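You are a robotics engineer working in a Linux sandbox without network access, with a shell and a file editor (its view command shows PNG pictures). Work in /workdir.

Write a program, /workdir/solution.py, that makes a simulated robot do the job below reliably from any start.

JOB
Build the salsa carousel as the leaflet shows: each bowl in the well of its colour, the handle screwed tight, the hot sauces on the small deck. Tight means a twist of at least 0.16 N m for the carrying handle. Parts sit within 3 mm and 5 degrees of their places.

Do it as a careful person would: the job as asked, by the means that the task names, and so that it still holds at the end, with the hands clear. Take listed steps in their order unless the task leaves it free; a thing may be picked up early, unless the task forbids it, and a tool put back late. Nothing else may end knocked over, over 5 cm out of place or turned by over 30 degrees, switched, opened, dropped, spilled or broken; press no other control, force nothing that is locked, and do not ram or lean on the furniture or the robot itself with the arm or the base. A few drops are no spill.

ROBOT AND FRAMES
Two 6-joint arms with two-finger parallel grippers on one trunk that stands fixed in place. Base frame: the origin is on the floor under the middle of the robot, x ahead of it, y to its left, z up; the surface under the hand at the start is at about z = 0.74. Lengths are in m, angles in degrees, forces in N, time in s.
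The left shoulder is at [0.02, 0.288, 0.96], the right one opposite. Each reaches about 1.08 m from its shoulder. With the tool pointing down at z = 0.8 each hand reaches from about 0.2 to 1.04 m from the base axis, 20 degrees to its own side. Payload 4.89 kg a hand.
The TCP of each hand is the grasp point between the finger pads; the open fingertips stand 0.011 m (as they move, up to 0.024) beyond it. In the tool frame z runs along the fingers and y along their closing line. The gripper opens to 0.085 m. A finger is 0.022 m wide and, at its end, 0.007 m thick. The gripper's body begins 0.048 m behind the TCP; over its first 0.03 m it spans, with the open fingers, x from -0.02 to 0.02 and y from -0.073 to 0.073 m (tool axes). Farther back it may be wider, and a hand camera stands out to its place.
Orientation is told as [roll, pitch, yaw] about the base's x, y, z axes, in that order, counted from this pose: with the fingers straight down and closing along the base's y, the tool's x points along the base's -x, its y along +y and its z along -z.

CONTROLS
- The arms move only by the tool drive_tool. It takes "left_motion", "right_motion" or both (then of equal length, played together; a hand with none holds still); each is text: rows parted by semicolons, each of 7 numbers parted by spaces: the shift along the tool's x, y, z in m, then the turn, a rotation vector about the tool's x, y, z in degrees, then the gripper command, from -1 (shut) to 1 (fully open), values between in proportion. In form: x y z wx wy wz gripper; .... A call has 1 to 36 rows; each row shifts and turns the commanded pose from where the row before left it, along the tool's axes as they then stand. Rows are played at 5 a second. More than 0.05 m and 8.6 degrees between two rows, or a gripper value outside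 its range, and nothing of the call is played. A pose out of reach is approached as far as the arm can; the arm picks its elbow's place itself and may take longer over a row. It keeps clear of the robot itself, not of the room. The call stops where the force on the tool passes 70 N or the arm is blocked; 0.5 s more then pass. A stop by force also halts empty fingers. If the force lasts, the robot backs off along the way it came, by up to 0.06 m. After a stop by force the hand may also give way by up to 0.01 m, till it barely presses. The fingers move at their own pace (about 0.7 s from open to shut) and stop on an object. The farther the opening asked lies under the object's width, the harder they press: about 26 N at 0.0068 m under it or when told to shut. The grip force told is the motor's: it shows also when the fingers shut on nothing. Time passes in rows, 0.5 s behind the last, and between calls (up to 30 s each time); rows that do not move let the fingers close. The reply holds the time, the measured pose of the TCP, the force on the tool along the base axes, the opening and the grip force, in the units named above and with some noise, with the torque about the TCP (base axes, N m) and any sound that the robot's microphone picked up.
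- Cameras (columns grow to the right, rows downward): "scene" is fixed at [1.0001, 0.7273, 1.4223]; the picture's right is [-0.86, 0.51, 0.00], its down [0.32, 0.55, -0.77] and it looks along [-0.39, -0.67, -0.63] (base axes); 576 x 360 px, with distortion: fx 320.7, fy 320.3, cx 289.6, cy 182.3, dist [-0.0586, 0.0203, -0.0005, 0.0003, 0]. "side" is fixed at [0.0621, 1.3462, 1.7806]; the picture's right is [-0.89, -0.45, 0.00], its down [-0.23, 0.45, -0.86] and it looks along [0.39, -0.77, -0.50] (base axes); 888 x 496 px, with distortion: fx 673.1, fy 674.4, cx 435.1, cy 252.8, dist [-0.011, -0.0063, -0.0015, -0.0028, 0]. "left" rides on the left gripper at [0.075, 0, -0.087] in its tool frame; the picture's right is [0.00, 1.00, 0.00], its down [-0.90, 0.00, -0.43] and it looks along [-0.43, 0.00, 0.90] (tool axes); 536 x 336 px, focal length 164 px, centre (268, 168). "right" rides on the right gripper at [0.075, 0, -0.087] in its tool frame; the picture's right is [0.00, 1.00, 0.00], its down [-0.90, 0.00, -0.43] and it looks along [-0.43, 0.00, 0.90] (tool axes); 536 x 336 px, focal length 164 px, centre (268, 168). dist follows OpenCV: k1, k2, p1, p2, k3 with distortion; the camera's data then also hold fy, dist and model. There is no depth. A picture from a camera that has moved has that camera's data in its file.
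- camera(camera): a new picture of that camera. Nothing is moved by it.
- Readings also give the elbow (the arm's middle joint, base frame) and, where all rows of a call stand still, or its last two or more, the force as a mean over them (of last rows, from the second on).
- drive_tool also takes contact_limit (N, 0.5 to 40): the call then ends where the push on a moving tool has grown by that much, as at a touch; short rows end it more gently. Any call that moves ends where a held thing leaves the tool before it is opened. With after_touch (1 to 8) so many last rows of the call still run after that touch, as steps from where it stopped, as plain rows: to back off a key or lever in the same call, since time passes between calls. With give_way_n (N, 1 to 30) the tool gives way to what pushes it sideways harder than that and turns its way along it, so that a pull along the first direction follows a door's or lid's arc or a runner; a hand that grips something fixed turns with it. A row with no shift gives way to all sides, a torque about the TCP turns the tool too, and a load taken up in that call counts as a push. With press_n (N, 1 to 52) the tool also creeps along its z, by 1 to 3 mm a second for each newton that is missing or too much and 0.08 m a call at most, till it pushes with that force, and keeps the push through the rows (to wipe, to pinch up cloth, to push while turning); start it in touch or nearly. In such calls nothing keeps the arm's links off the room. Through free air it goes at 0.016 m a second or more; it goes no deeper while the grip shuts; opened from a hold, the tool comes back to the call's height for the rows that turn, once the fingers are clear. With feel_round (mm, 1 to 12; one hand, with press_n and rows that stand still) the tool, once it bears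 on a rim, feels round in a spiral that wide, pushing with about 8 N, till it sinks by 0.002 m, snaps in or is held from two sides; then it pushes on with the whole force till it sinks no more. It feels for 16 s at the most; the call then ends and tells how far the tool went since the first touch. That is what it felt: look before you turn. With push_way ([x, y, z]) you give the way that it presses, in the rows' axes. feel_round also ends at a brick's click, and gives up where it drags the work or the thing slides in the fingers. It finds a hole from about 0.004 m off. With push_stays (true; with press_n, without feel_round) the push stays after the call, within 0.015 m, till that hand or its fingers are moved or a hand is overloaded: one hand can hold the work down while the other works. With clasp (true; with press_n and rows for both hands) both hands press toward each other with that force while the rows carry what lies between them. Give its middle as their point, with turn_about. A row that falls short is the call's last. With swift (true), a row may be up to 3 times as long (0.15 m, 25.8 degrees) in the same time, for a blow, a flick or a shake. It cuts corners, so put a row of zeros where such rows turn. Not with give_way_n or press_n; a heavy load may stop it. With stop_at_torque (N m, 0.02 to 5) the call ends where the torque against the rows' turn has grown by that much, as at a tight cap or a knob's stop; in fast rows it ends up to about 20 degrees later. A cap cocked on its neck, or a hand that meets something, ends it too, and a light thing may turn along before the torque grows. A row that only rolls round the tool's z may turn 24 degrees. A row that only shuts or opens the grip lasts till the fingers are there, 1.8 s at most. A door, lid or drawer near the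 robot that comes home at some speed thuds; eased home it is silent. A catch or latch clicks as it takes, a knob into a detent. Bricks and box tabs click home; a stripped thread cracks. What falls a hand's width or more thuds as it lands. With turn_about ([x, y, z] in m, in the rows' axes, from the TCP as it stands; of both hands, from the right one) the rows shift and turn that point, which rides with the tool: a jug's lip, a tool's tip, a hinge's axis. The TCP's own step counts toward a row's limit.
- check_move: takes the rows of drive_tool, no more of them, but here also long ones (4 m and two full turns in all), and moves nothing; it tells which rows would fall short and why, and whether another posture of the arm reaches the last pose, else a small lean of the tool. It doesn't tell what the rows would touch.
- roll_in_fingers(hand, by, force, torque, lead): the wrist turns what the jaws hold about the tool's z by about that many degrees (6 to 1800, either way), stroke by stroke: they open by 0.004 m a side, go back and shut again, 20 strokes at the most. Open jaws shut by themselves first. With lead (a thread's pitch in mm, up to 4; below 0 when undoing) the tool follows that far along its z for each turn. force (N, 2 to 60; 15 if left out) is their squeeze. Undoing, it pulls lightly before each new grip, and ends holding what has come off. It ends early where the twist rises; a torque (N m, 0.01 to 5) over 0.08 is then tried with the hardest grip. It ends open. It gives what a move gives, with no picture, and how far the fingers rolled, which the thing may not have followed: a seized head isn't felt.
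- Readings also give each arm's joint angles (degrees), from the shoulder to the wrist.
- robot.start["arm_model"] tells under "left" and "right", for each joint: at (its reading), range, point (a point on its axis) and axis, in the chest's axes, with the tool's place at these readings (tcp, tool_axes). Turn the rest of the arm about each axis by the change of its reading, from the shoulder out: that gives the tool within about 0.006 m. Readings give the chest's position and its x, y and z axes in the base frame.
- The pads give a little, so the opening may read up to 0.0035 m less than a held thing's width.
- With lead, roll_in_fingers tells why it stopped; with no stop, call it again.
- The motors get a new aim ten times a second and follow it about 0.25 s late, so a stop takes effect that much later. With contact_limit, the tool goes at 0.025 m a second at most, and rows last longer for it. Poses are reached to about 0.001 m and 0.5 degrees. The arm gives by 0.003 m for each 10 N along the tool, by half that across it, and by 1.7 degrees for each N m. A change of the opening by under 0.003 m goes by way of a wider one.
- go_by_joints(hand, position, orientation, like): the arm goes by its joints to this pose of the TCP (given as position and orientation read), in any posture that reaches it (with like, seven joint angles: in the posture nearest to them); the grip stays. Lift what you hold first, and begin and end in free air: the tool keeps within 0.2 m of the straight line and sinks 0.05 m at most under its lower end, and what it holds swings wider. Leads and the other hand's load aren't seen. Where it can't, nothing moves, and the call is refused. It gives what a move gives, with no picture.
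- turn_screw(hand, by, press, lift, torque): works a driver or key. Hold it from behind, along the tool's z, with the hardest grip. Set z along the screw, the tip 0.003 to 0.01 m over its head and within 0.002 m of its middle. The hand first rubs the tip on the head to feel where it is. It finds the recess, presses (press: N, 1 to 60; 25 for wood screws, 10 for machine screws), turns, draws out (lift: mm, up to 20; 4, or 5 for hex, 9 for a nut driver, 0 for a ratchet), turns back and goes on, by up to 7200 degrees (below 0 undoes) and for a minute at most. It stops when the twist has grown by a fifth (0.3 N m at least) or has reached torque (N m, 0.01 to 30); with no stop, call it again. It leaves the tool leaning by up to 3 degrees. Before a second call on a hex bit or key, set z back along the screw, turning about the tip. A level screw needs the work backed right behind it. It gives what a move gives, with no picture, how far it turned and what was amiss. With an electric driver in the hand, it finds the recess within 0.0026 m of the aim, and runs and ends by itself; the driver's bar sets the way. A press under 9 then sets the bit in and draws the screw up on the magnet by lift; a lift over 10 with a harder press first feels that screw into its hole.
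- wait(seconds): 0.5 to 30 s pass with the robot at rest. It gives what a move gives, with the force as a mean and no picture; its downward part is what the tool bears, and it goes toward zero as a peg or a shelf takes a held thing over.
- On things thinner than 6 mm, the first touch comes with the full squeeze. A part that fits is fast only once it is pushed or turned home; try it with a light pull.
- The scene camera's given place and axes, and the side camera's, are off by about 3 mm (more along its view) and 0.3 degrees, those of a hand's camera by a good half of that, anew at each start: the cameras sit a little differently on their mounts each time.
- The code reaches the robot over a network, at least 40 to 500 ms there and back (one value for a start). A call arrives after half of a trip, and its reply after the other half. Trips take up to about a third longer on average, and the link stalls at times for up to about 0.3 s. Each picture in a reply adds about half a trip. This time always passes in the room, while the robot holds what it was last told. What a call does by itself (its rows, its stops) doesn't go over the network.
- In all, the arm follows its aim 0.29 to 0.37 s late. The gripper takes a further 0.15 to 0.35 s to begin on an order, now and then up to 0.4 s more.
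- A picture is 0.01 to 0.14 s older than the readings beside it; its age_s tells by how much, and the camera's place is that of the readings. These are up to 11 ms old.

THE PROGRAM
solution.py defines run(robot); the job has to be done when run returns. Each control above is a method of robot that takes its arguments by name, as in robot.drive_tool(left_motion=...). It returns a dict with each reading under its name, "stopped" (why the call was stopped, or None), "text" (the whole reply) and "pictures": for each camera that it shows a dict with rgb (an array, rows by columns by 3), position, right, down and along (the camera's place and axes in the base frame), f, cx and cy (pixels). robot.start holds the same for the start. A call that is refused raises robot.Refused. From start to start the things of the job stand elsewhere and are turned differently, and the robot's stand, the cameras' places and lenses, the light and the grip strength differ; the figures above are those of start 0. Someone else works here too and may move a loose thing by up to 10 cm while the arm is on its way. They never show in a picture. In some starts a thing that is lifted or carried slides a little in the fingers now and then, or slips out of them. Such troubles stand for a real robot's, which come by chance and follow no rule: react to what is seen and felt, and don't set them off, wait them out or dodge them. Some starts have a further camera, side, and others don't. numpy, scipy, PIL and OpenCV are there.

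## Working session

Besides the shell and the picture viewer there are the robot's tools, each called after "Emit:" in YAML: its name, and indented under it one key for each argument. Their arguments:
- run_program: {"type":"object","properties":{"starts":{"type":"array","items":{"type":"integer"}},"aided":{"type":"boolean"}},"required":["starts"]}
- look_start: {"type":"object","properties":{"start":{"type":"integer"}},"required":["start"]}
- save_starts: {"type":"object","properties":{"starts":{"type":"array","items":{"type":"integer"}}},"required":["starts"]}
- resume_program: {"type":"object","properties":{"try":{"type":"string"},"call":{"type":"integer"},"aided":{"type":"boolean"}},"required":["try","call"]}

Start 0 reads:
clock: 0.0
left_position: [0.5448, 0.1318, 1.0193]
left_orientation: [0.0, 0.0, 0.0]
left_ft_force: [0.3, -0.7, 0.1]
left_ft_torque: [0.01, 0.01, 0.0]
left_width: 0.085
left_grip_force: 0.0
left_joint angles: [17.0, 10.0, 0.0, 97.4, 107.4, 90.0, 17.0]
left_elbow: [0.1271, 0.3936, 1.3779]
right_position: [0.5836, -0.3503, 1.0401]
right_orientation: [0.0, 0.0, 0.0]
right_ft_force: [-0.3, 0.0, -0.5]
right_ft_torque: [0.04, 0.02, -0.02]
right_width: 0.085
right_grip_force: 0.1
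right_joint angles: [-7.1, 4.4, 0.0, 100.7, 105.0, 90.0, -7.1]
right_elbow: [0.096, -0.4172, 1.3839]
chest position: [0.0, -0.0001, 0.9599]
chest axes: [[1.0, 0.0, 0.0], [0.0, 1.0, 0.0], [0.0, 0.0, 1.0]]
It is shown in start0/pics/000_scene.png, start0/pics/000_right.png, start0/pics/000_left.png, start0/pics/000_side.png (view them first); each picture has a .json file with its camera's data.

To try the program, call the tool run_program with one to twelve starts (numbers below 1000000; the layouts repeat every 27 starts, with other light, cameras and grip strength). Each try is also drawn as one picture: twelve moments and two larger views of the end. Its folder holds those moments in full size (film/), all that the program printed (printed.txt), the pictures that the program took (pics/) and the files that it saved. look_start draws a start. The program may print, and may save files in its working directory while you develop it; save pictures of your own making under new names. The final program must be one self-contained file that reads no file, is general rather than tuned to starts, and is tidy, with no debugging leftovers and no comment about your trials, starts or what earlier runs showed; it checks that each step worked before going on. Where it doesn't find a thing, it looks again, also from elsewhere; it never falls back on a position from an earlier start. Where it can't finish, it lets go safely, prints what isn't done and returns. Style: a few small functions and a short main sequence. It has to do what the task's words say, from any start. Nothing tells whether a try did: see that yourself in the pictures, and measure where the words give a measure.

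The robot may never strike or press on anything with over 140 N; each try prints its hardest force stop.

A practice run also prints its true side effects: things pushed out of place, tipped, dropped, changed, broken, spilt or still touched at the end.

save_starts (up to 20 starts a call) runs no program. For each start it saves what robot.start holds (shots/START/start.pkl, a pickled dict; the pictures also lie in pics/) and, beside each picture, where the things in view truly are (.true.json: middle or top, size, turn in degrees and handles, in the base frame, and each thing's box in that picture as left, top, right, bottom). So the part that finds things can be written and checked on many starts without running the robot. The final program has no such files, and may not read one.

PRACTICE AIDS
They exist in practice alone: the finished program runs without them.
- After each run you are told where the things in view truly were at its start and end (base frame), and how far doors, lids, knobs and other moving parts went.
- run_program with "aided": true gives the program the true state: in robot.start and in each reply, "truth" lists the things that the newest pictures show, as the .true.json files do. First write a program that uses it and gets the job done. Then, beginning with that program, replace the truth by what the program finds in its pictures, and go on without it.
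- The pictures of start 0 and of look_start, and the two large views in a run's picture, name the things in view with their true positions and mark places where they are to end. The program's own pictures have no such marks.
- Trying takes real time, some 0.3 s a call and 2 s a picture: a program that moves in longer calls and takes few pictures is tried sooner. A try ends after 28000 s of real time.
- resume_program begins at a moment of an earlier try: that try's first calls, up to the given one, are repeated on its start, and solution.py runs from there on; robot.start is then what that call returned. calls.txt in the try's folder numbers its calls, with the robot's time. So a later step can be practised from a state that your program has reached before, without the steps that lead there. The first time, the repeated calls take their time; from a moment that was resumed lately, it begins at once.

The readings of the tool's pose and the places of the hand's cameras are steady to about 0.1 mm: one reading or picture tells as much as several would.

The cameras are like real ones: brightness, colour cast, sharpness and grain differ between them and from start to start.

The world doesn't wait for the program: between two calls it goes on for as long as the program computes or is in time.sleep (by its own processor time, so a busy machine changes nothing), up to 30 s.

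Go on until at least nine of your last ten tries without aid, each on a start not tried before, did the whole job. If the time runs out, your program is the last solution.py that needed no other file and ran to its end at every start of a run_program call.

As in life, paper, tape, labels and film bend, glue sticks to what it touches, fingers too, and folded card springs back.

```bash
cd /workdir; ls -laR . | head -50; cat start0/pics/*.json; nproc; free -g; python3 -c "import cv2, scipy, numpy; print(cv2.__version__, scipy.__version__, numpy.__version__)"; pip list 2>/dev/null
```

```text
.:
total 16
drwxr-xr-x  4 agent agent 4096 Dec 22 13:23 .
drwxr-xr-x 22 root  root  4096 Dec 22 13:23 ..
drwxr-xr-x  2 agent agent 4096 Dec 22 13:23 pics
drwxr-xr-x  3 agent agent 4096 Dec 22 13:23 start0

./pics:
total 8
drwxr-xr-x 2 agent agent 4096 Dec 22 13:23 .
drwxr-xr-x 4 agent agent 4096 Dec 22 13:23 ..

./start0:
total 12
drwxr-xr-x 3 agent agent 4096 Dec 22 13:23 .
drwxr-xr-x 4 agent agent 4096 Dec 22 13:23 ..
drwxr-xr-x 2 agent agent 4096 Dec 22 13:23 pics

./start0/pics:
total 1312
drwxr-xr-x 2 agent agent   4096 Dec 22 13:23 .
drwxr-xr-x 3 agent agent   4096 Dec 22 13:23 ..
-rw-r--r-- 1 agent agent    196 Jan  1  1970 000_left.json
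-rw-r--r-- 1 agent agent 236276 Jan  1  1970 000_left.png
-rw-r--r-- 1 agent agent    197 Jan  1  1970 000_right.json
-rw-r--r-- 1 agent agent 239732 Jan  1  1970 000_right.png
-rw-r--r-- 1 agent agent    274 Jan  1  1970 000_scene.json
-rw-r--r-- 1 agent agent 285535 Jan  1  1970 000_scene.png
-rw-r--r-- 1 agent agent    279 Jan  1  1970 000_side.json
-rw-r--r-- 1 agent agent 551035 Jan  1  1970 000_side.png
{"position": [0.4697, 0.1315, 1.1063], "right": [0.0019, 1.0, -0.0003], "down": [0.9027, -0.0016, 0.4301], "along": [0.4301, -0.001, -0.9027], "f": 164.1, "cx": 268.0, "cy": 168.0, "age_s": 0.036}{"position": [0.508, -0.3507, 1.1274], "right": [0.0017, 1.0, -0.0002], "down": [0.9031, -0.0015, 0.4296], "along": [0.4296, -0.0009, -0.9031], "f": 164.1, "cx": 268.0, "cy": 168.0, "age_s": 0.031}{"position": [1.0001, 0.7273, 1.4223], "right": [-0.8614, 0.508, 0.0], "down": [0.3214, 0.545, -0.7744], "along": [-0.3934, -0.667, -0.6327], "f": 320.7, "cx": 289.6, "cy": 182.3, "fy": 320.3, "dist": [-0.0586, 0.0203, -0.0005, 0.0003, 0], "model": "radial", "age_s": 0.088}{"position": [0.0621, 1.3462, 1.7806], "right": [-0.8941, -0.4479, 0.0], "down": [-0.2257, 0.4505, -0.8638], "along": [0.3869, -0.7723, -0.5039], "f": 673.1, "cx": 435.1, "cy": 252.8, "fy": 674.4, "dist": [-0.011, -0.0063, -0.0015, -0.0028, 0], "model": "radial", "age_s": 0.059}2
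               total        used        free      shared  buff/cache   available
Mem:               3           0           3           0           0           3
Swap:              0           0           0
4.12.0 1.16.1 2.3.5
```

View /workdir/start0/pics/000_scene.png

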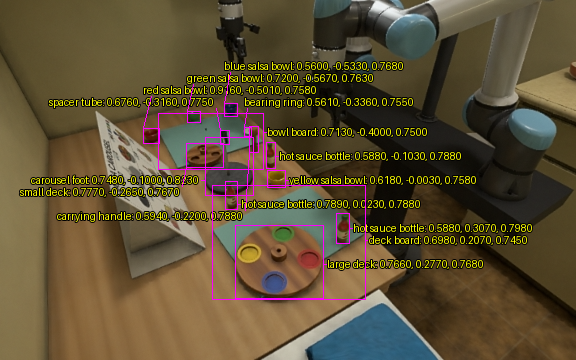

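View /workdir/start0/pics/000_right.png

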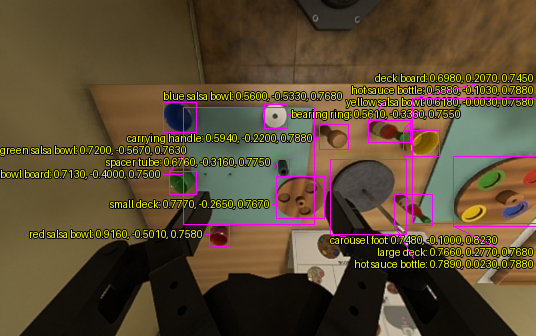

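View /workdir/start0/pics/000_left.png

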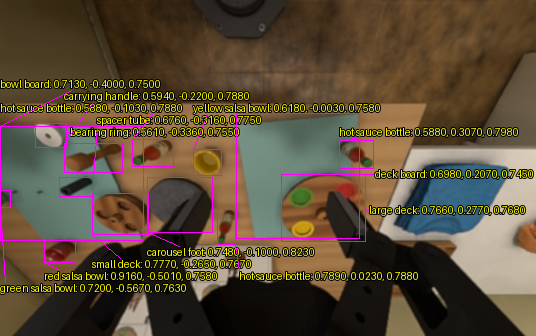

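View /workdir/start0/pics/000_side.png

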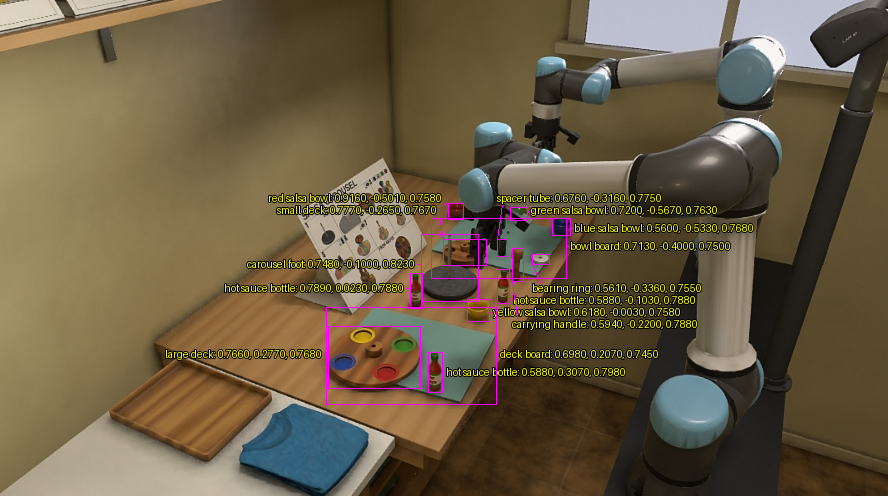

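Emit:
save_starts:
  starts: [0,1,2,3,4,5,6,7,8,9,10,11,12,13]

```text
shots/0: start.pkl, pics/000_scene.true.json, pics/000_right.true.json, pics/000_left.true.json, pics/000_side.true.json
shots/1: start.pkl, pics/000_scene.true.json, pics/000_right.true.json, pics/000_left.true.json, pics/000_side.true.json
shots/2: start.pkl, pics/000_scene.true.json, pics/000_right.true.json, pics/000_left.true.json, pics/000_side.true.json
shots/3: start.pkl, pics/000_scene.true.json, pics/000_right.true.json, pics/000_left.true.json, pics/000_side.true.json
shots/4: start.pkl, pics/000_scene.true.json, pics/000_right.true.json, pics/000_left.true.json, pics/000_side.true.json
shots/5: start.pkl, pics/000_scene.true.json, pics/000_right.true.json, pics/000_left.true.json, pics/000_side.true.json
shots/6: start.pkl, pics/000_scene.true.json, pics/000_right.true.json, pics/000_left.true.json, pics/000_side.true.json
shots/7: start.pkl, pics/000_scene.true.json, pics/000_right.true.json, pics/000_left.true.json, pics/000_side.true.json
shots/8: start.pkl, pics/000_scene.true.json, pics/000_right.true.json, pics/000_left.true.json, pics/000_side.true.json
shots/9: start.pkl, pics/000_scene.true.json, pics/000_right.true.json, pics/000_left.true.json, pics/000_side.true.json
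shots/10: start.pkl, pics/000_scene.true.json, pics/000_right.true.json, pics/000_left.true.json, pics/000_side.true.json
shots/11: start.pkl, pics/000_scene.true.json, pics/000_right.true.json, pics/000_left.true.json, pics/000_side.true.json
shots/12: start.pkl, pics/000_scene.true.json, pics/000_right.true.json, pics/000_left.true.json, pics/000_side.true.json
shots/13: start.pkl, pics/000_scene.true.json, pics/000_right.true.json, pics/000_left.true.json, pics/000_side.true.json
```

```bash
cd /workdir; ls -R shots/0 shots/1; cat shots/0/pics/000_scene.true.json; echo; python3 -c "
import pickle
s=pickle.load(open('shots/0/start.pkl','rb'))
for k,v in s.items():
    if k=='pictures':
        for c,p in v.items(): print(c,{a:(b if a!='rgb' else b.shape) for a,b in p.items()})
    else: print(k,v)
"
```

```text
shots/0:
pics
start.pkl

shots/0/pics:
000_left.json
000_left.png
000_left.true.json
000_right.json
000_right.png
000_right.true.json
000_scene.json
000_scene.png
000_scene.true.json
000_side.json
000_side.png
000_side.true.json

shots/1:
pics
start.pkl

shots/1/pics:
000_left.json
000_left.png
000_left.true.json
000_right.json
000_right.png
000_right.true.json
000_scene.json
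000_scene.png
000_scene.true.json
000_side.json
000_side.png
000_side.true.json
{"time_s": 0.0, "things": [{"name": "carousel foot", "centre": [0.748, -0.1, 0.823], "size": [0.16, 0.16, 0.167], "yaw": -90.0, "tilt": 0, "foot_top_z": [0.74, 0.907], "box": [205, 137, 253, 195]}, {"name": "bearing ring", "centre": [0.561, -0.336, 0.755], "size": [0.05, 0.05, 0.01], "yaw": -41.0, "tilt": 0, "foot_top_z": [0.75, 0.76], "box": [244, 127, 251, 136]}, {"name": "large deck", "centre": [0.766, 0.277, 0.768], "size": [0.22, 0.22, 0.036], "yaw": -82.0, "tilt": 0, "foot_top_z": [0.75, 0.786], "box": [235, 225, 323, 298]}, {"name": "spacer tube", "centre": [0.676, -0.316, 0.775], "size": [0.024, 0.024, 0.05], "yaw": 37.0, "tilt": 0, "foot_top_z": [0.75, 0.8], "box": [220, 130, 229, 144]}, {"name": "small deck", "centre": [0.777, -0.265, 0.767], "size": [0.13, 0.13, 0.034], "yaw": -7.0, "tilt": 0, "foot_top_z": [0.75, 0.784], "box": [186, 143, 223, 167]}, {"name": "red salsa bowl", "centre": [0.916, -0.501, 0.758], "size": [0.058, 0.057, 0.036], "yaw": -15.0, "tilt": 0, "foot_top_z": [0.74, 0.776], "box": [143, 128, 159, 143]}, {"name": "green salsa bowl", "centre": [0.72, -0.567, 0.763], "size": [0.058, 0.057, 0.036], "yaw": 126.0, "tilt": 19, "foot_top_z": [0.734, 0.793], "box": [187, 111, 200, 122]}, {"name": "yellow salsa bowl", "centre": [0.618, -0.003, 0.758], "size": [0.058, 0.057, 0.036], "yaw": 168.0, "tilt": 0, "foot_top_z": [0.74, 0.776], "box": [267, 170, 285, 187]}, {"name": "blue salsa bowl", "centre": [0.56, -0.533, 0.768], "size": [0.058, 0.057, 0.036], "yaw": 173.0, "tilt": 0, "foot_top_z": [0.75, 0.786], "box": [224, 103, 237, 116]}, {"name": "hot sauce bottle", "centre": [0.588, 0.307, 0.798], "size": [0.03, 0.03, 0.096], "yaw": 94.0, "tilt": 0, "foot_top_z": [0.75,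 0.846], "box": [336, 213, 349, 243]}, {"name": "hot sauce bottle", "centre": [0.789, 0.023, 0.788], "size": [0.03, 0.03, 0.096], "yaw": -73.0, "tilt": 0, "foot_top_z": [0.74, 0.836], "box": [225, 181, 237, 209]}, {"name": "hot sauce bottle", "centre": [0.588, -0.103, 0.788], "size": [0.03, 0.03, 0.096], "yaw": -30.0, "tilt": 0, "foot_top_z": [0.74, 0.836], "box": [266, 142, 275, 168]}, {"name": "carrying handle", "centre": [0.594, -0.22, 0.788], "size": [0.032, 0.032, 0.097], "yaw": 154.0, "tilt": 0, "foot_top_z": [0.74, 0.837], "box": [249, 126, 258, 152]}, {"name": "deck board", "centre": [0.698, 0.207, 0.745], "size": [0.26, 0.34, 0.01], "yaw": -85.0, "tilt": 0, "foot_top_z": [0.74, 0.75], "box": [212, 185, 365, 299]}, {"name": "bowl board", "centre": [0.713, -0.4, 0.75], "size": [0.3, 0.34, 0.021], "yaw": -90.0, "tilt": 0, "foot_top_z": [0.74, 0.761], "box": [158, 113, 263, 169]}]}
stopped None
text clock: 0.0
left_position: [0.5448, 0.1318, 1.0193]
left_orientation: [0.0, 0.0, 0.0]
left_ft_force: [0.3, -0.7, 0.1]
left_ft_torque: [0.01, 0.01, 0.0]
left_width: 0.085
left_grip_force: 0.0
left_joint angles: [17.0, 10.0, 0.0, 97.4, 107.4, 90.0, 17.0]
left_elbow: [0.1271, 0.3936, 1.3779]
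right_position: [0.5836, -0.3503, 1.0401]
right_orientation: [0.0, 0.0, 0.0]
right_ft_force: [-0.3, 0.0, -0.5]
right_ft_torque: [0.04, 0.02, -0.02]
right_width: 0.085
right_grip_force: 0.1
right_joint angles: [-7.1, 4.4, 0.0, 100.7, 105.0, 90.0, -7.1]
right_elbow: [0.096, -0.4172, 1.3839]
chest position: [0.0, -0.0001, 0.9599]
chest axes: [[1.0, 0.0, 0.0], [0.0, 1.0, 0.0], [0.0, 0.0, 1.0]]
clock 0.0
left_position [0.5448, 0.1318, 1.0193]
left_orientation [0.0, 0.0, 0.0]
left_ft_force [0.3, -0.7, 0.1]
left_ft_torque [0.01, 0.01, 0.0]
left_width 0.085
left_grip_force 0.0
left_joint angles [17.0, 10.0, 0.0, 97.4, 107.4, 90.0, 17.0]
left_elbow [0.1271, 0.3936, 1.3779]
right_position [0.5836, -0.3503, 1.0401]
right_orientation [0.0, 0.0, 0.0]
right_ft_force [-0.3, 0.0, -0.5]
right_ft_torque [0.04, 0.02, -0.02]
right_width 0.085
right_grip_force 0.1
right_joint angles [-7.1, 4.4, 0.0, 100.7, 105.0, 90.0, -7.1]
right_elbow [0.096, -0.4172, 1.3839]
chest position [0.0, -0.0001, 0.9599]
chest axes [[1.0, 0.0, 0.0], [0.0, 1.0, 0.0], [0.0, 0.0, 1.0]]
scene {'position': array([1.0001, 0.7273, 1.4223]), 'right': array([-0.8614,  0.508 ,  0.    ]), 'down': array([ 0.3214,  0.545 , -0.7744]), 'along': array([-0.3934, -0.667 , -0.6327]), 'f': 320.7, 'cx': 289.6, 'cy': 182.3, 'fy': 320.3, 'dist': array([-0.0586,  0.0203, -0.0005,  0.0003,  0.    ]), 'model': 'radial', 'age_s': 0.088, 'rgb': (360, 576, 3)}
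right {'position': array([ 0.508 , -0.3507,  1.1274]), 'right': array([ 1.7e-03,  1.0e+00, -2.0e-04]), 'down': array([ 0.9031, -0.0015,  0.4296]), 'along': array([ 4.296e-01, -9.000e-04, -9.031e-01]), 'f': 164.1, 'cx': 268.0, 'cy': 168.0, 'age_s': 0.031, 'rgb': (336, 536, 3)}
left {'position': array([0.4697, 0.1315, 1.1063]), 'right': array([ 1.9e-03,  1.0e+00, -3.0e-04]), 'down': array([ 0.9027, -0.0016,  0.4301]), 'along': array([ 0.4301, -0.001 , -0.9027]), 'f': 164.1, 'cx': 268.0, 'cy': 168.0, 'age_s': 0.036, 'rgb': (336, 536, 3)}
side {'position': array([0.0621, 1.3462, 1.7806]), 'right': array([-0.8941, -0.4479,  0.    ]), 'down': array([-0.2257,  0.4505, -0.8638]), 'along': array([ 0.3869, -0.7723, -0.5039]), 'f': 673.1, 'cx': 435.1, 'cy': 252.8, 'fy': 674.4, 'dist': array([-0.011 , -0.0063, -0.0015, -0.0028,  0.    ]), 'model': 'radial', 'age_s': 0.059, 'rgb': (496, 888, 3)}
arm_model {'left': {'at': [16.98, 9.99, 0.0, 97.43, 107.45, 89.99, 16.99], 'range': [[-170.0, 170.0], [-95.0, 112.0], [0.0, 0.0], [2.0, 164.0], [-66.0, 273.0], [-170.0, 170.0], [-175.0, 175.0]], 'point': [[0.06, 0.42, 0.0], [0.0197, 0.288, 0.0], [0.0197, 0.288, 0.0], [0.1285, 0.3918, 0.4186], [0.4862, 0.2826, 0.3012], [0.4491, 0.1611, 0.3012], [0.5448, 0.1319, 0.2012]], 'axis': [[0.0, 0.0, -1.0], [0.292, 0.9564, 0.0], [0.0, 0.0, 0.0], [0.292, 0.9564, 0.0], [-0.292, -0.9564, 0.0], [0.9564, -0.292, 0.0005], [-0.0004, 0.0004, 1.0]], 'slides': [False, False, False, False, False, False, False], 'tcp': [0.5449, 0.1318, 0.0592], 'tool_axes': [[-1.0, -0.0002, -0.0004], [-0.0002, 1.0, -0.0004], [0.0004, -0.0004, -1.0]]}, 'right': {'at': [-7.12, 4.36, 0.0, 100.68, 105.05, 90.01, -7.12], 'range': [[-170.0, 170.0], [-95.0, 112.0], [0.0, 0.0], [2.0, 164.0], [-66.0, 273.0], [-170.0, 170.0], [-175.0, 175.0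]], 'point': [[0.06, -0.42, 0.0], [0.0771, -0.2831, 0.0], [0.0771, -0.2831, 0.0], [0.093, -0.4171, 0.4238], [0.4686, -0.464, 0.322], [0.4844, -0.338, 0.322], [0.5836, -0.3504, 0.222]], 'axis': [[0.0, 0.0, 1.0], [0.124, 0.9923, 0.0], [0.0, 0.0, 0.0], [0.124, 0.9923, 0.0], [-0.124, -0.9923, 0.0], [-0.9923, 0.124, -0.0001], [0.0001, -0.0001, -1.0]], 'slides': [False, False, False, False, False, False, False], 'tcp': [0.5836, -0.3504, 0.08], 'tool_axes': [[-1.0, 0.0, -0.0001], [0.0, 1.0, -0.0001], [0.0001, -0.0001, -1.0]]}}
```

Emit:
save_starts:
  starts: [14,15,16,17,18,19,20,21,22,23,24,25,26]

```text
shots/14: start.pkl, pics/000_scene.true.json, pics/000_right.true.json, pics/000_left.true.json, pics/000_side.true.json
shots/15: start.pkl, pics/000_scene.true.json, pics/000_right.true.json, pics/000_left.true.json, pics/000_side.true.json
shots/16: start.pkl, pics/000_scene.true.json, pics/000_right.true.json, pics/000_left.true.json, pics/000_side.true.json
shots/17: start.pkl, pics/000_scene.true.json, pics/000_right.true.json, pics/000_left.true.json, pics/000_side.true.json
shots/18: start.pkl, pics/000_scene.true.json, pics/000_right.true.json, pics/000_left.true.json, pics/000_side.true.json
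shots/19: start.pkl, pics/000_scene.true.json, pics/000_right.true.json, pics/000_left.true.json, pics/000_side.true.json
shots/20: start.pkl, pics/000_scene.true.json, pics/000_right.true.json, pics/000_left.true.json, pics/000_side.true.json
shots/21: start.pkl, pics/000_scene.true.json, pics/000_right.true.json, pics/000_left.true.json, pics/000_side.true.json
shots/22: start.pkl, pics/000_scene.true.json, pics/000_right.true.json, pics/000_left.true.json, pics/000_side.true.json
shots/23: start.pkl, pics/000_scene.true.json, pics/000_right.true.json, pics/000_left.true.json, pics/000_side.true.json
shots/24: start.pkl, pics/000_scene.true.json, pics/000_right.true.json, pics/000_left.true.json, pics/000_side.true.json
shots/25: start.pkl, pics/000_scene.true.json, pics/000_right.true.json, pics/000_left.true.json, pics/000_side.true.json
shots/26: start.pkl, pics/000_scene.true.json, pics/000_right.true.json, pics/000_left.true.json, pics/000_side.true.json
```

```bash
cd /workdir; mkdir -p dev view; cat > dev/common.py <<'E'
import pickle, json, glob, numpy as np, cv2
def load(n): return pickle.load(open(f'/workdir/shots/{n}/start.pkl','rb'))
def truth(n):
    out={}
    for f in glob.glob(f'/workdir/shots/{n}/pics/*.true.json'):
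        for t in json.load(open(f))['things']:
            out[(t['name'],tuple(t['centre']))]=t
    return list(out.values())
def save(name,rgb,s=1,interp=cv2.INTER_CUBIC):
    if s!=1: rgb=cv2.resize(rgb,None,fx=s,fy=s,interpolation=interp)
    cv2.imwrite('/workdir/view/'+name,rgb[...,::-1] if rgb.ndim==3 else rgb)
def mosaic(ims,cols):
    h=max(i.shape[0] for i in ims); w=max(i.shape[1] for i in ims)
    rows=(len(ims)+cols-1)//cols
    M=np.zeros((rows*h,cols*w,3),np.uint8)
    for k,i in enumerate(ims):
        if i.ndim==2: i=np.dstack([i]*3)
        M[k//cols*h:k//cols*h+i.shape[0],k%cols*w:k%cols*w+i.shape[1]]=i
    return M
E
cd dev; python3 -c "
from common import *
for n in range(27):
    s=load(n)
    print(n,{c:(p['rgb'].shape[:2],p['f']) for c,p in s['pictures'].items()}, s['left_position'], s['right_position'], s['chest position'], s['pictures']['scene']['position'])
for n in range(27):
    print('---',n)
    for t in sorted(truth(n),key=lambda t:t['name']): print('  ',t['name'],t['centre'],t['size'],t['yaw'],t['tilt'],t['foot_top_z'], {k:v for k,v in t.items() if k not in ('name','centre','size','yaw','tilt','foot_top_z','box')})
    if n==3: break
"
```

```text
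0 {'scene': ((360, 576), 320.7), 'right': ((336, 536), 164.1), 'left': ((336, 536), 164.1), 'side': ((496, 888), 673.1)} [0.5448, 0.1318, 1.0193] [0.5836, -0.3503, 1.0401] [0.0, -0.0001, 0.9599] [1.0001 0.7273 1.4223]
1 {'scene': ((360, 576), 458.6), 'right': ((336, 536), 164.1), 'left': ((336, 536), 164.1), 'side': ((496, 888), 673.1)} [0.5597, 0.0312, 1.0534] [0.388, -0.4914, 1.07] [0.0001, -0.0001, 0.9599] [0.1107 0.719  1.4239]
2 {'scene': ((360, 576), 458.6), 'right': ((336, 536), 164.1), 'left': ((336, 536), 164.1), 'side': ((496, 888), 443.8)} [0.56, 0.023, 1.0821] [0.4628, -0.4447, 1.0958] [0.0001, -0.0001, 0.9601] [0.2857 0.6783 1.4787]
3 {'scene': ((360, 576), 458.6), 'right': ((336, 536), 164.1), 'left': ((336, 536), 164.1), 'side': ((496, 888), 673.1)} [0.6316, 0.0515, 1.0079] [0.6102, -0.3617, 1.0358] [-0.0001, 0.0001, 0.96] [0.1382 0.6844 1.4143]
4 {'scene': ((360, 576), 364.5), 'right': ((336, 536), 164.1), 'left': ((336, 536), 164.1), 'side': ((496, 888), 554.6)} [0.6003, 0.1292, 1.0511] [0.5233, -0.3688, 1.0708] [-0.0, -0.0, 0.96] [0.9002 0.757  2.0263]
5 {'scene': ((360, 576), 319.2), 'right': ((336, 536), 164.1), 'left': ((336, 536), 164.1), 'side': ((496, 888), 648.1)} [0.6005, 0.0354, 1.0064] [0.4517, -0.4194, 0.9903] [-0.0001, -0.0, 0.96] [0.9647 0.7103 1.4848]
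6 {'scene': ((360, 576), 277.4), 'right': ((336, 536), 164.1), 'left': ((336, 536), 164.1), 'side': ((496, 888), 673.1)} [0.5466, 0.1245, 1.0197] [0.6497, -0.3974, 1.0243] [0.0001, 0.0002, 0.9601] [1.0849 0.5303 1.8106]
7 {'scene': ((360, 576), 318.9), 'right': ((336, 536), 164.1), 'left': ((336, 536), 164.1), 'side': ((496, 888), 602.5)} [0.6087, 0.0715, 1.0016] [0.5411, -0.3501, 1.0733] [-0.0001, 0.0001, 0.96] [0.9295 0.6771 1.6315]
8 {'scene': ((360, 576), 357.4), 'right': ((336, 536), 164.1), 'left': ((336, 536), 164.1), 'side': ((496, 888), 452.5)} [0.5602, -0.0163, 1.0739] [0.4167, -0.4915, 1.0821] [0.0001, -0.0, 0.9601] [0.3528 0.777  1.4153]
9 {'scene': ((360, 576), 285.7), 'right': ((336, 536), 164.1), 'left': ((336, 536), 164.1), 'side': ((496, 888), 648.7)} [0.5534, 0.0882, 1.0126] [0.4454, -0.3404, 1.0066] [0.0001, -0.0001, 0.9599] [0.8869 0.8138 1.5796]
10 {'scene': ((360, 576), 407.2), 'right': ((336, 536), 164.1), 'left': ((336, 536), 164.1), 'side': ((496, 888), 563.0)} [0.6337, 0.1177, 1.023] [0.4535, -0.3298, 1.0729] [0.0001, -0.0001, 0.96] [1.0664 0.8324 1.8484]
11 {'scene': ((360, 576), 458.6), 'right': ((336, 536), 164.1), 'left': ((336, 536), 164.1), 'side': ((496, 888), 456.0)} [0.5571, 0.0612, 1.0844] [0.4571, -0.3243, 1.0085] [-0.0, 0.0001, 0.9599] [0.1712 1.038  1.6903]
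12 {'scene': ((360, 576), 309.6), 'right': ((336, 536), 164.1), 'left': ((336, 536), 164.1), 'side': ((496, 888), 673.1)} [0.5425, 0.1417, 1.0394] [0.4702, -0.3053, 0.9927] [-0.0, 0.0002, 0.9601] [0.4806 0.9    1.4467]
13 {'scene': ((360, 576), 318.7), 'right': ((336, 536), 164.1), 'left': ((336, 536), 164.1), 'side': ((496, 888), 673.1)} [0.5502, 0.107, 1.0629] [0.512, -0.3546, 1.0634] [0.0001, 0.0, 0.9599] [0.5618 0.6245 1.683 ]
14 {'scene': ((360, 576), 271.7), 'right': ((336, 536), 164.1), 'left': ((336, 536), 164.1), 'side': ((496, 888), 673.1)} [0.6329, 0.1429, 1.0348] [0.5915, -0.2912, 1.0234] [-0.0, 0.0001, 0.96] [0.975  0.5128 1.7784]
15 {'scene': ((360, 576), 383.1), 'right': ((336, 536), 164.1), 'left': ((336, 536), 164.1), 'side': ((496, 888), 673.1)} [0.551, 0.1035, 1.0619] [0.5621, -0.3967, 0.9898] [0.0001, -0.0001, 0.9599] [0.3202 0.8227 1.4336]
16 {'scene': ((360, 576), 269.5), 'right': ((336, 536), 164.1), 'left': ((336, 536), 164.1), 'side': ((496, 888), 594.7)} [0.5528, 0.0928, 1.0424] [0.4464, -0.4239, 1.0056] [-0.0, 0.0, 0.9599] [0.7804 0.5551 1.7501]
17 {'scene': ((360, 576), 458.6), 'right': ((336, 536), 164.1), 'left': ((336, 536), 164.1), 'side': ((496, 888), 440.2)} [0.593, 0.0694, 1.0046] [0.5119, -0.5652, 1.0641] [-0.0001, 0.0, 0.96] [0.2533 0.7263 1.4503]
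18 {'scene': ((360, 576), 458.6), 'right': ((336, 536), 164.1), 'left': ((336, 536), 164.1), 'side': ((496, 888), 673.1)} [0.6463, 0.0207, 0.9982] [0.5419, -0.3702, 0.996] [-0.0002, 0.0001, 0.9601] [0.1838 0.7237 1.4433]
19 {'scene': ((360, 576), 403.3), 'right': ((336, 536), 164.1), 'left': ((336, 536), 164.1), 'side': ((496, 888), 407.4)} [0.5385, 0.1557, 1.0693] [0.4319, -0.3571, 0.9956] [0.0, 0.0, 0.96] [0.4648 0.9375 1.5038]
20 {'scene': ((360, 576), 318.6), 'right': ((336, 536), 164.1), 'left': ((336, 536), 164.1), 'side': ((496, 888), 553.0)} [0.6375, 0.1014, 0.9925] [0.514, -0.3315, 1.0097] [-0.0, 0.0001, 0.9599] [1.0188 0.5109 1.7492]
21 {'scene': ((360, 576), 458.6), 'right': ((336, 536), 164.1), 'left': ((336, 536), 164.1), 'side': ((496, 888), 473.9)} [0.5418, 0.1442, 1.0189] [0.5007, -0.252, 0.9977] [-0.0001, 0.0001, 0.96] [-0.0621  1.04    1.5807]
22 {'scene': ((360, 576), 439.2), 'right': ((336, 536), 164.1), 'left': ((336, 536), 164.1), 'side': ((496, 888), 673.1)} [0.5476, 0.1199, 1.0379] [0.4541, -0.3289, 1.0196] [-0.0, 0.0, 0.9598] [0.1122 0.7837 1.4525]
23 {'scene': ((360, 576), 458.4), 'right': ((336, 536), 164.1), 'left': ((336, 536), 164.1), 'side': ((496, 888), 640.1)} [0.5636, 0.3082, 1.0625] [0.5339, -0.1705, 1.0482] [0.0, 0.0001, 0.9599] [0.9649 1.104  1.6372]
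24 {'scene': ((360, 576), 343.0), 'right': ((336, 536), 164.1), 'left': ((336, 536), 164.1), 'side': ((496, 888), 673.1)} [0.6286, 0.246, 1.0258] [0.4707, -0.3044, 1.0303] [0.0001, 0.0003, 0.9601] [1.0644 0.7345 1.5347]
25 {'scene': ((360, 576), 458.6), 'right': ((336, 536), 164.1), 'left': ((336, 536), 164.1), 'side': ((496, 888), 595.3)} [0.5449, 0.131, 1.0036] [0.6437, -0.2548, 1.048] [-0.0002, 0.0, 0.96] [0.2681 1.1346 1.6875]
26 {'scene': ((360, 576), 326.1), 'right': ((336, 536), 164.1), 'left': ((336, 536), 164.1), 'side': ((496, 888), 454.9)} [0.5525, 0.0931, 0.9895] [0.4835, -0.4273, 1.0697] [-0.0, 0.0001, 0.9599] [0.1989 0.2577 1.7427]
--- 0
   bearing ring [0.561, -0.336, 0.755] [0.05, 0.05, 0.01] -41.0 0 [0.75, 0.76] {}
   blue salsa bowl [0.56, -0.533, 0.768] [0.058, 0.057, 0.036] 173.0 0 [0.75, 0.786] {}
   bowl board [0.713, -0.4, 0.75] [0.3, 0.34, 0.021] -90.0 0 [0.74, 0.761] {}
   carousel foot [0.748, -0.1, 0.823] [0.16, 0.16, 0.167] -90.0 0 [0.74, 0.907] {}
   carrying handle [0.594, -0.22, 0.788] [0.032, 0.032, 0.097] 154.0 0 [0.74, 0.837] {}
   deck board [0.698, 0.207, 0.745] [0.26, 0.34, 0.01] -85.0 0 [0.74, 0.75] {}
   green salsa bowl [0.72, -0.567, 0.763] [0.058, 0.057, 0.036] 126.0 19 [0.734, 0.793] {}
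   hot sauce bottle [0.588, 0.307, 0.798] [0.03, 0.03, 0.096] 94.0 0 [0.75, 0.846] {}
   hot sauce bottle [0.789, 0.023, 0.788] [0.03, 0.03, 0.096] -73.0 0 [0.74, 0.836] {}
   hot sauce bottle [0.588, -0.103, 0.788] [0.03, 0.03, 0.096] -30.0 0 [0.74, 0.836] {}
   large deck [0.766, 0.277, 0.768] [0.22, 0.22, 0.036] -82.0 0 [0.75, 0.786] {}
   red salsa bowl [0.916, -0.501, 0.758] [0.058, 0.057, 0.036] -15.0 0 [0.74, 0.776] {}
   small deck [0.777, -0.265, 0.767] [0.13, 0.13, 0.034] -7.0 0 [0.75, 0.784] {}
   spacer tube [0.676, -0.316, 0.775] [0.024, 0.024, 0.05] 37.0 0 [0.75, 0.8] {}
   yellow salsa bowl [0.618, -0.003, 0.758] [0.058, 0.057, 0.036] 168.0 0 [0.74, 0.776] {}
--- 1
   bearing ring [0.862, -0.517, 0.745] [0.05, 0.05, 0.01] -39.0 0 [0.74, 0.75] {}
   blue salsa bowl [0.585, -0.599, 0.758] [0.058, 0.057, 0.036] -177.0 0 [0.74, 0.776] {}
   bowl board [0.613, -0.4, 0.75] [0.3, 0.34, 0.021] -90.0 0 [0.74, 0.761] {}
   carousel foot [0.638, -0.108, 0.823] [0.16, 0.16, 0.167] -89.0 0 [0.74, 0.907] {}
   carousel leaflet [0.916, -0.134, 0.873] [0.42, 0.193, 0.265] -95.0 0 [0.74, 1.005] {}
   carrying handle [0.504, -0.281, 0.798] [0.032, 0.032, 0.097] 175.0 0 [0.75, 0.847] {}
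   deck board [0.613, 0.19, 0.745] [0.26, 0.34, 0.01] -90.0 0 [0.74, 0.75] {}
   green salsa bowl [0.516, -0.384, 0.768] [0.058, 0.057, 0.036] -5.0 0 [0.75, 0.786] {}
   hot sauce bottle [0.485, -0.075, 0.788] [0.03, 0.03, 0.096] -47.0 0 [0.74, 0.836] {}
   hot sauce bottle [0.475, 0.23, 0.798] [0.03, 0.03, 0.096] 25.0 0 [0.75, 0.846] {}
   hot sauce bottle [0.732, 0.017, 0.788] [0.03, 0.03, 0.096] -114.0 0 [0.74, 0.836] {}
   large deck [0.654, 0.286, 0.768] [0.22, 0.22, 0.036] -112.0 0 [0.75, 0.786] {}
   red salsa bowl [0.716, -0.489, 0.768] [0.058, 0.057, 0.036] -54.0 0 [0.75, 0.786] {}
   small deck [0.685, -0.297, 0.767] [0.13, 0.13, 0.034] -146.0 0 [0.75, 0.784] {}
   spacer tube [0.415, -0.531, 0.751] [0.024, 0.024, 0.05] 87.0 90 [0.735, 0.767] {}
   yellow salsa bowl [0.49, -0.205, 0.758] [0.058, 0.057, 0.036] 45.0 0 [0.74, 0.776] {}
--- 2
   bearing ring [0.73, -0.35, 0.755] [0.05, 0.05, 0.01] 173.0 0 [0.75, 0.76] {}
   blue salsa bowl [0.599, -0.458, 0.768] [0.058, 0.057, 0.036] -169.0 0 [0.75, 0.786] {}
   carousel foot [0.647, -0.016, 0.823] [0.16, 0.16, 0.167] 90.0 0 [0.74, 0.907] {}
   carrying handle [0.627, -0.383, 0.798] [0.032, 0.032, 0.097] 110.0 0 [0.75, 0.847] {}
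   deck board [0.763, 0.24, 0.745] [0.26, 0.34, 0.01] -90.0 0 [0.74, 0.75] {}
   green salsa bowl [0.767, -0.537, 0.758] [0.058, 0.057, 0.036] -115.0 0 [0.74, 0.776] {}
   hot sauce bottle [0.567, 0.145, 0.788] [0.03, 0.03, 0.096] 177.0 0 [0.74, 0.836] {}
   hot sauce bottle [0.815, 0.077, 0.788] [0.03, 0.03, 0.096] 20.0 0 [0.74, 0.836] {}
   hot sauce bottle [0.637, -0.137, 0.788] [0.03, 0.03, 0.096] 120.0 0 [0.74, 0.836] {}
   large deck [0.776, 0.264, 0.768] [0.22, 0.22, 0.036] 96.0 0 [0.75, 0.786] {}
   red salsa bowl [0.9, -0.151, 0.758] [0.058, 0.057, 0.036] -24.0 0 [0.74, 0.776] {}
   small deck [0.858, -0.307, 0.767] [0.13, 0.13, 0.034] 81.0 0 [0.75, 0.784] {}
   spacer tube [0.752, -0.292, 0.775] [0.024, 0.024, 0.05] 12.0 0 [0.75, 0.8] {}
   yellow salsa bowl [0.719, -0.161, 0.758] [0.058, 0.057, 0.036] 50.0 0 [0.74, 0.776] {}
--- 3
   bearing ring [0.876, -0.395, 0.745] [0.05, 0.05, 0.01] 32.0 0 [0.74, 0.75] {}
   blue salsa bowl [0.475, -0.428, 0.768] [0.058, 0.057, 0.036] 23.0 0 [0.75, 0.786] {}
   bowl board [0.638, -0.319, 0.75] [0.3, 0.34, 0.021] -90.0 0 [0.74, 0.761] {}
   carousel foot [0.719, -0.032, 0.823] [0.16, 0.16, 0.167] -21.0 0 [0.74, 0.907] {}
   carousel leaflet [0.961, -0.046, 0.873] [0.42, 0.193, 0.265] -93.0 0 [0.74, 1.005] {}
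   carrying handle [0.632, -0.524, 0.754] [0.032, 0.032, 0.097] 0.0 86 [0.73, 0.778] {}
   deck board [0.663, 0.24, 0.745] [0.26, 0.34, 0.01] -90.0 0 [0.74, 0.75] {}
   green salsa bowl [0.646, -0.41, 0.768] [0.058, 0.057, 0.036] 177.0 0 [0.75, 0.786] {}
   hot sauce bottle [0.523, 0.365, 0.798] [0.03, 0.03, 0.096] 150.0 0 [0.75, 0.846] {}
   hot sauce bottle [0.583, -0.064, 0.788] [0.03, 0.03, 0.096] 5.0 0 [0.74, 0.836] {}
   hot sauce bottle [0.466, -0.089, 0.788] [0.03, 0.03, 0.096] 32.0 0 [0.74, 0.836] {}
   large deck [0.68, 0.239, 0.768] [0.22, 0.22, 0.036] -1.0 0 [0.75, 0.786] {}
   red salsa bowl [0.533, 0.024, 0.758] [0.058, 0.057, 0.036] 19.0 0 [0.74, 0.776] {}
   small deck [0.717, -0.248, 0.767] [0.13, 0.13, 0.034] -90.0 0 [0.75, 0.784] {}
   spacer tube [0.505, -0.267, 0.775] [0.024, 0.024, 0.05] -97.0 0 [0.75, 0.8] {}
   yellow salsa bowl [0.549, -0.158, 0.765] [0.058, 0.057, 0.036] 77.0 25 [0.734, 0.796] {}
```

```bash
cd /workdir/dev; python3 -c "
from common import *
s=load(0)
save('a.png',s['pictures']['side']['rgb'][140:430,280:600],4)
save('b.png',s['pictures']['right']['rgb'],3)
"
```

```text
(no output)
```

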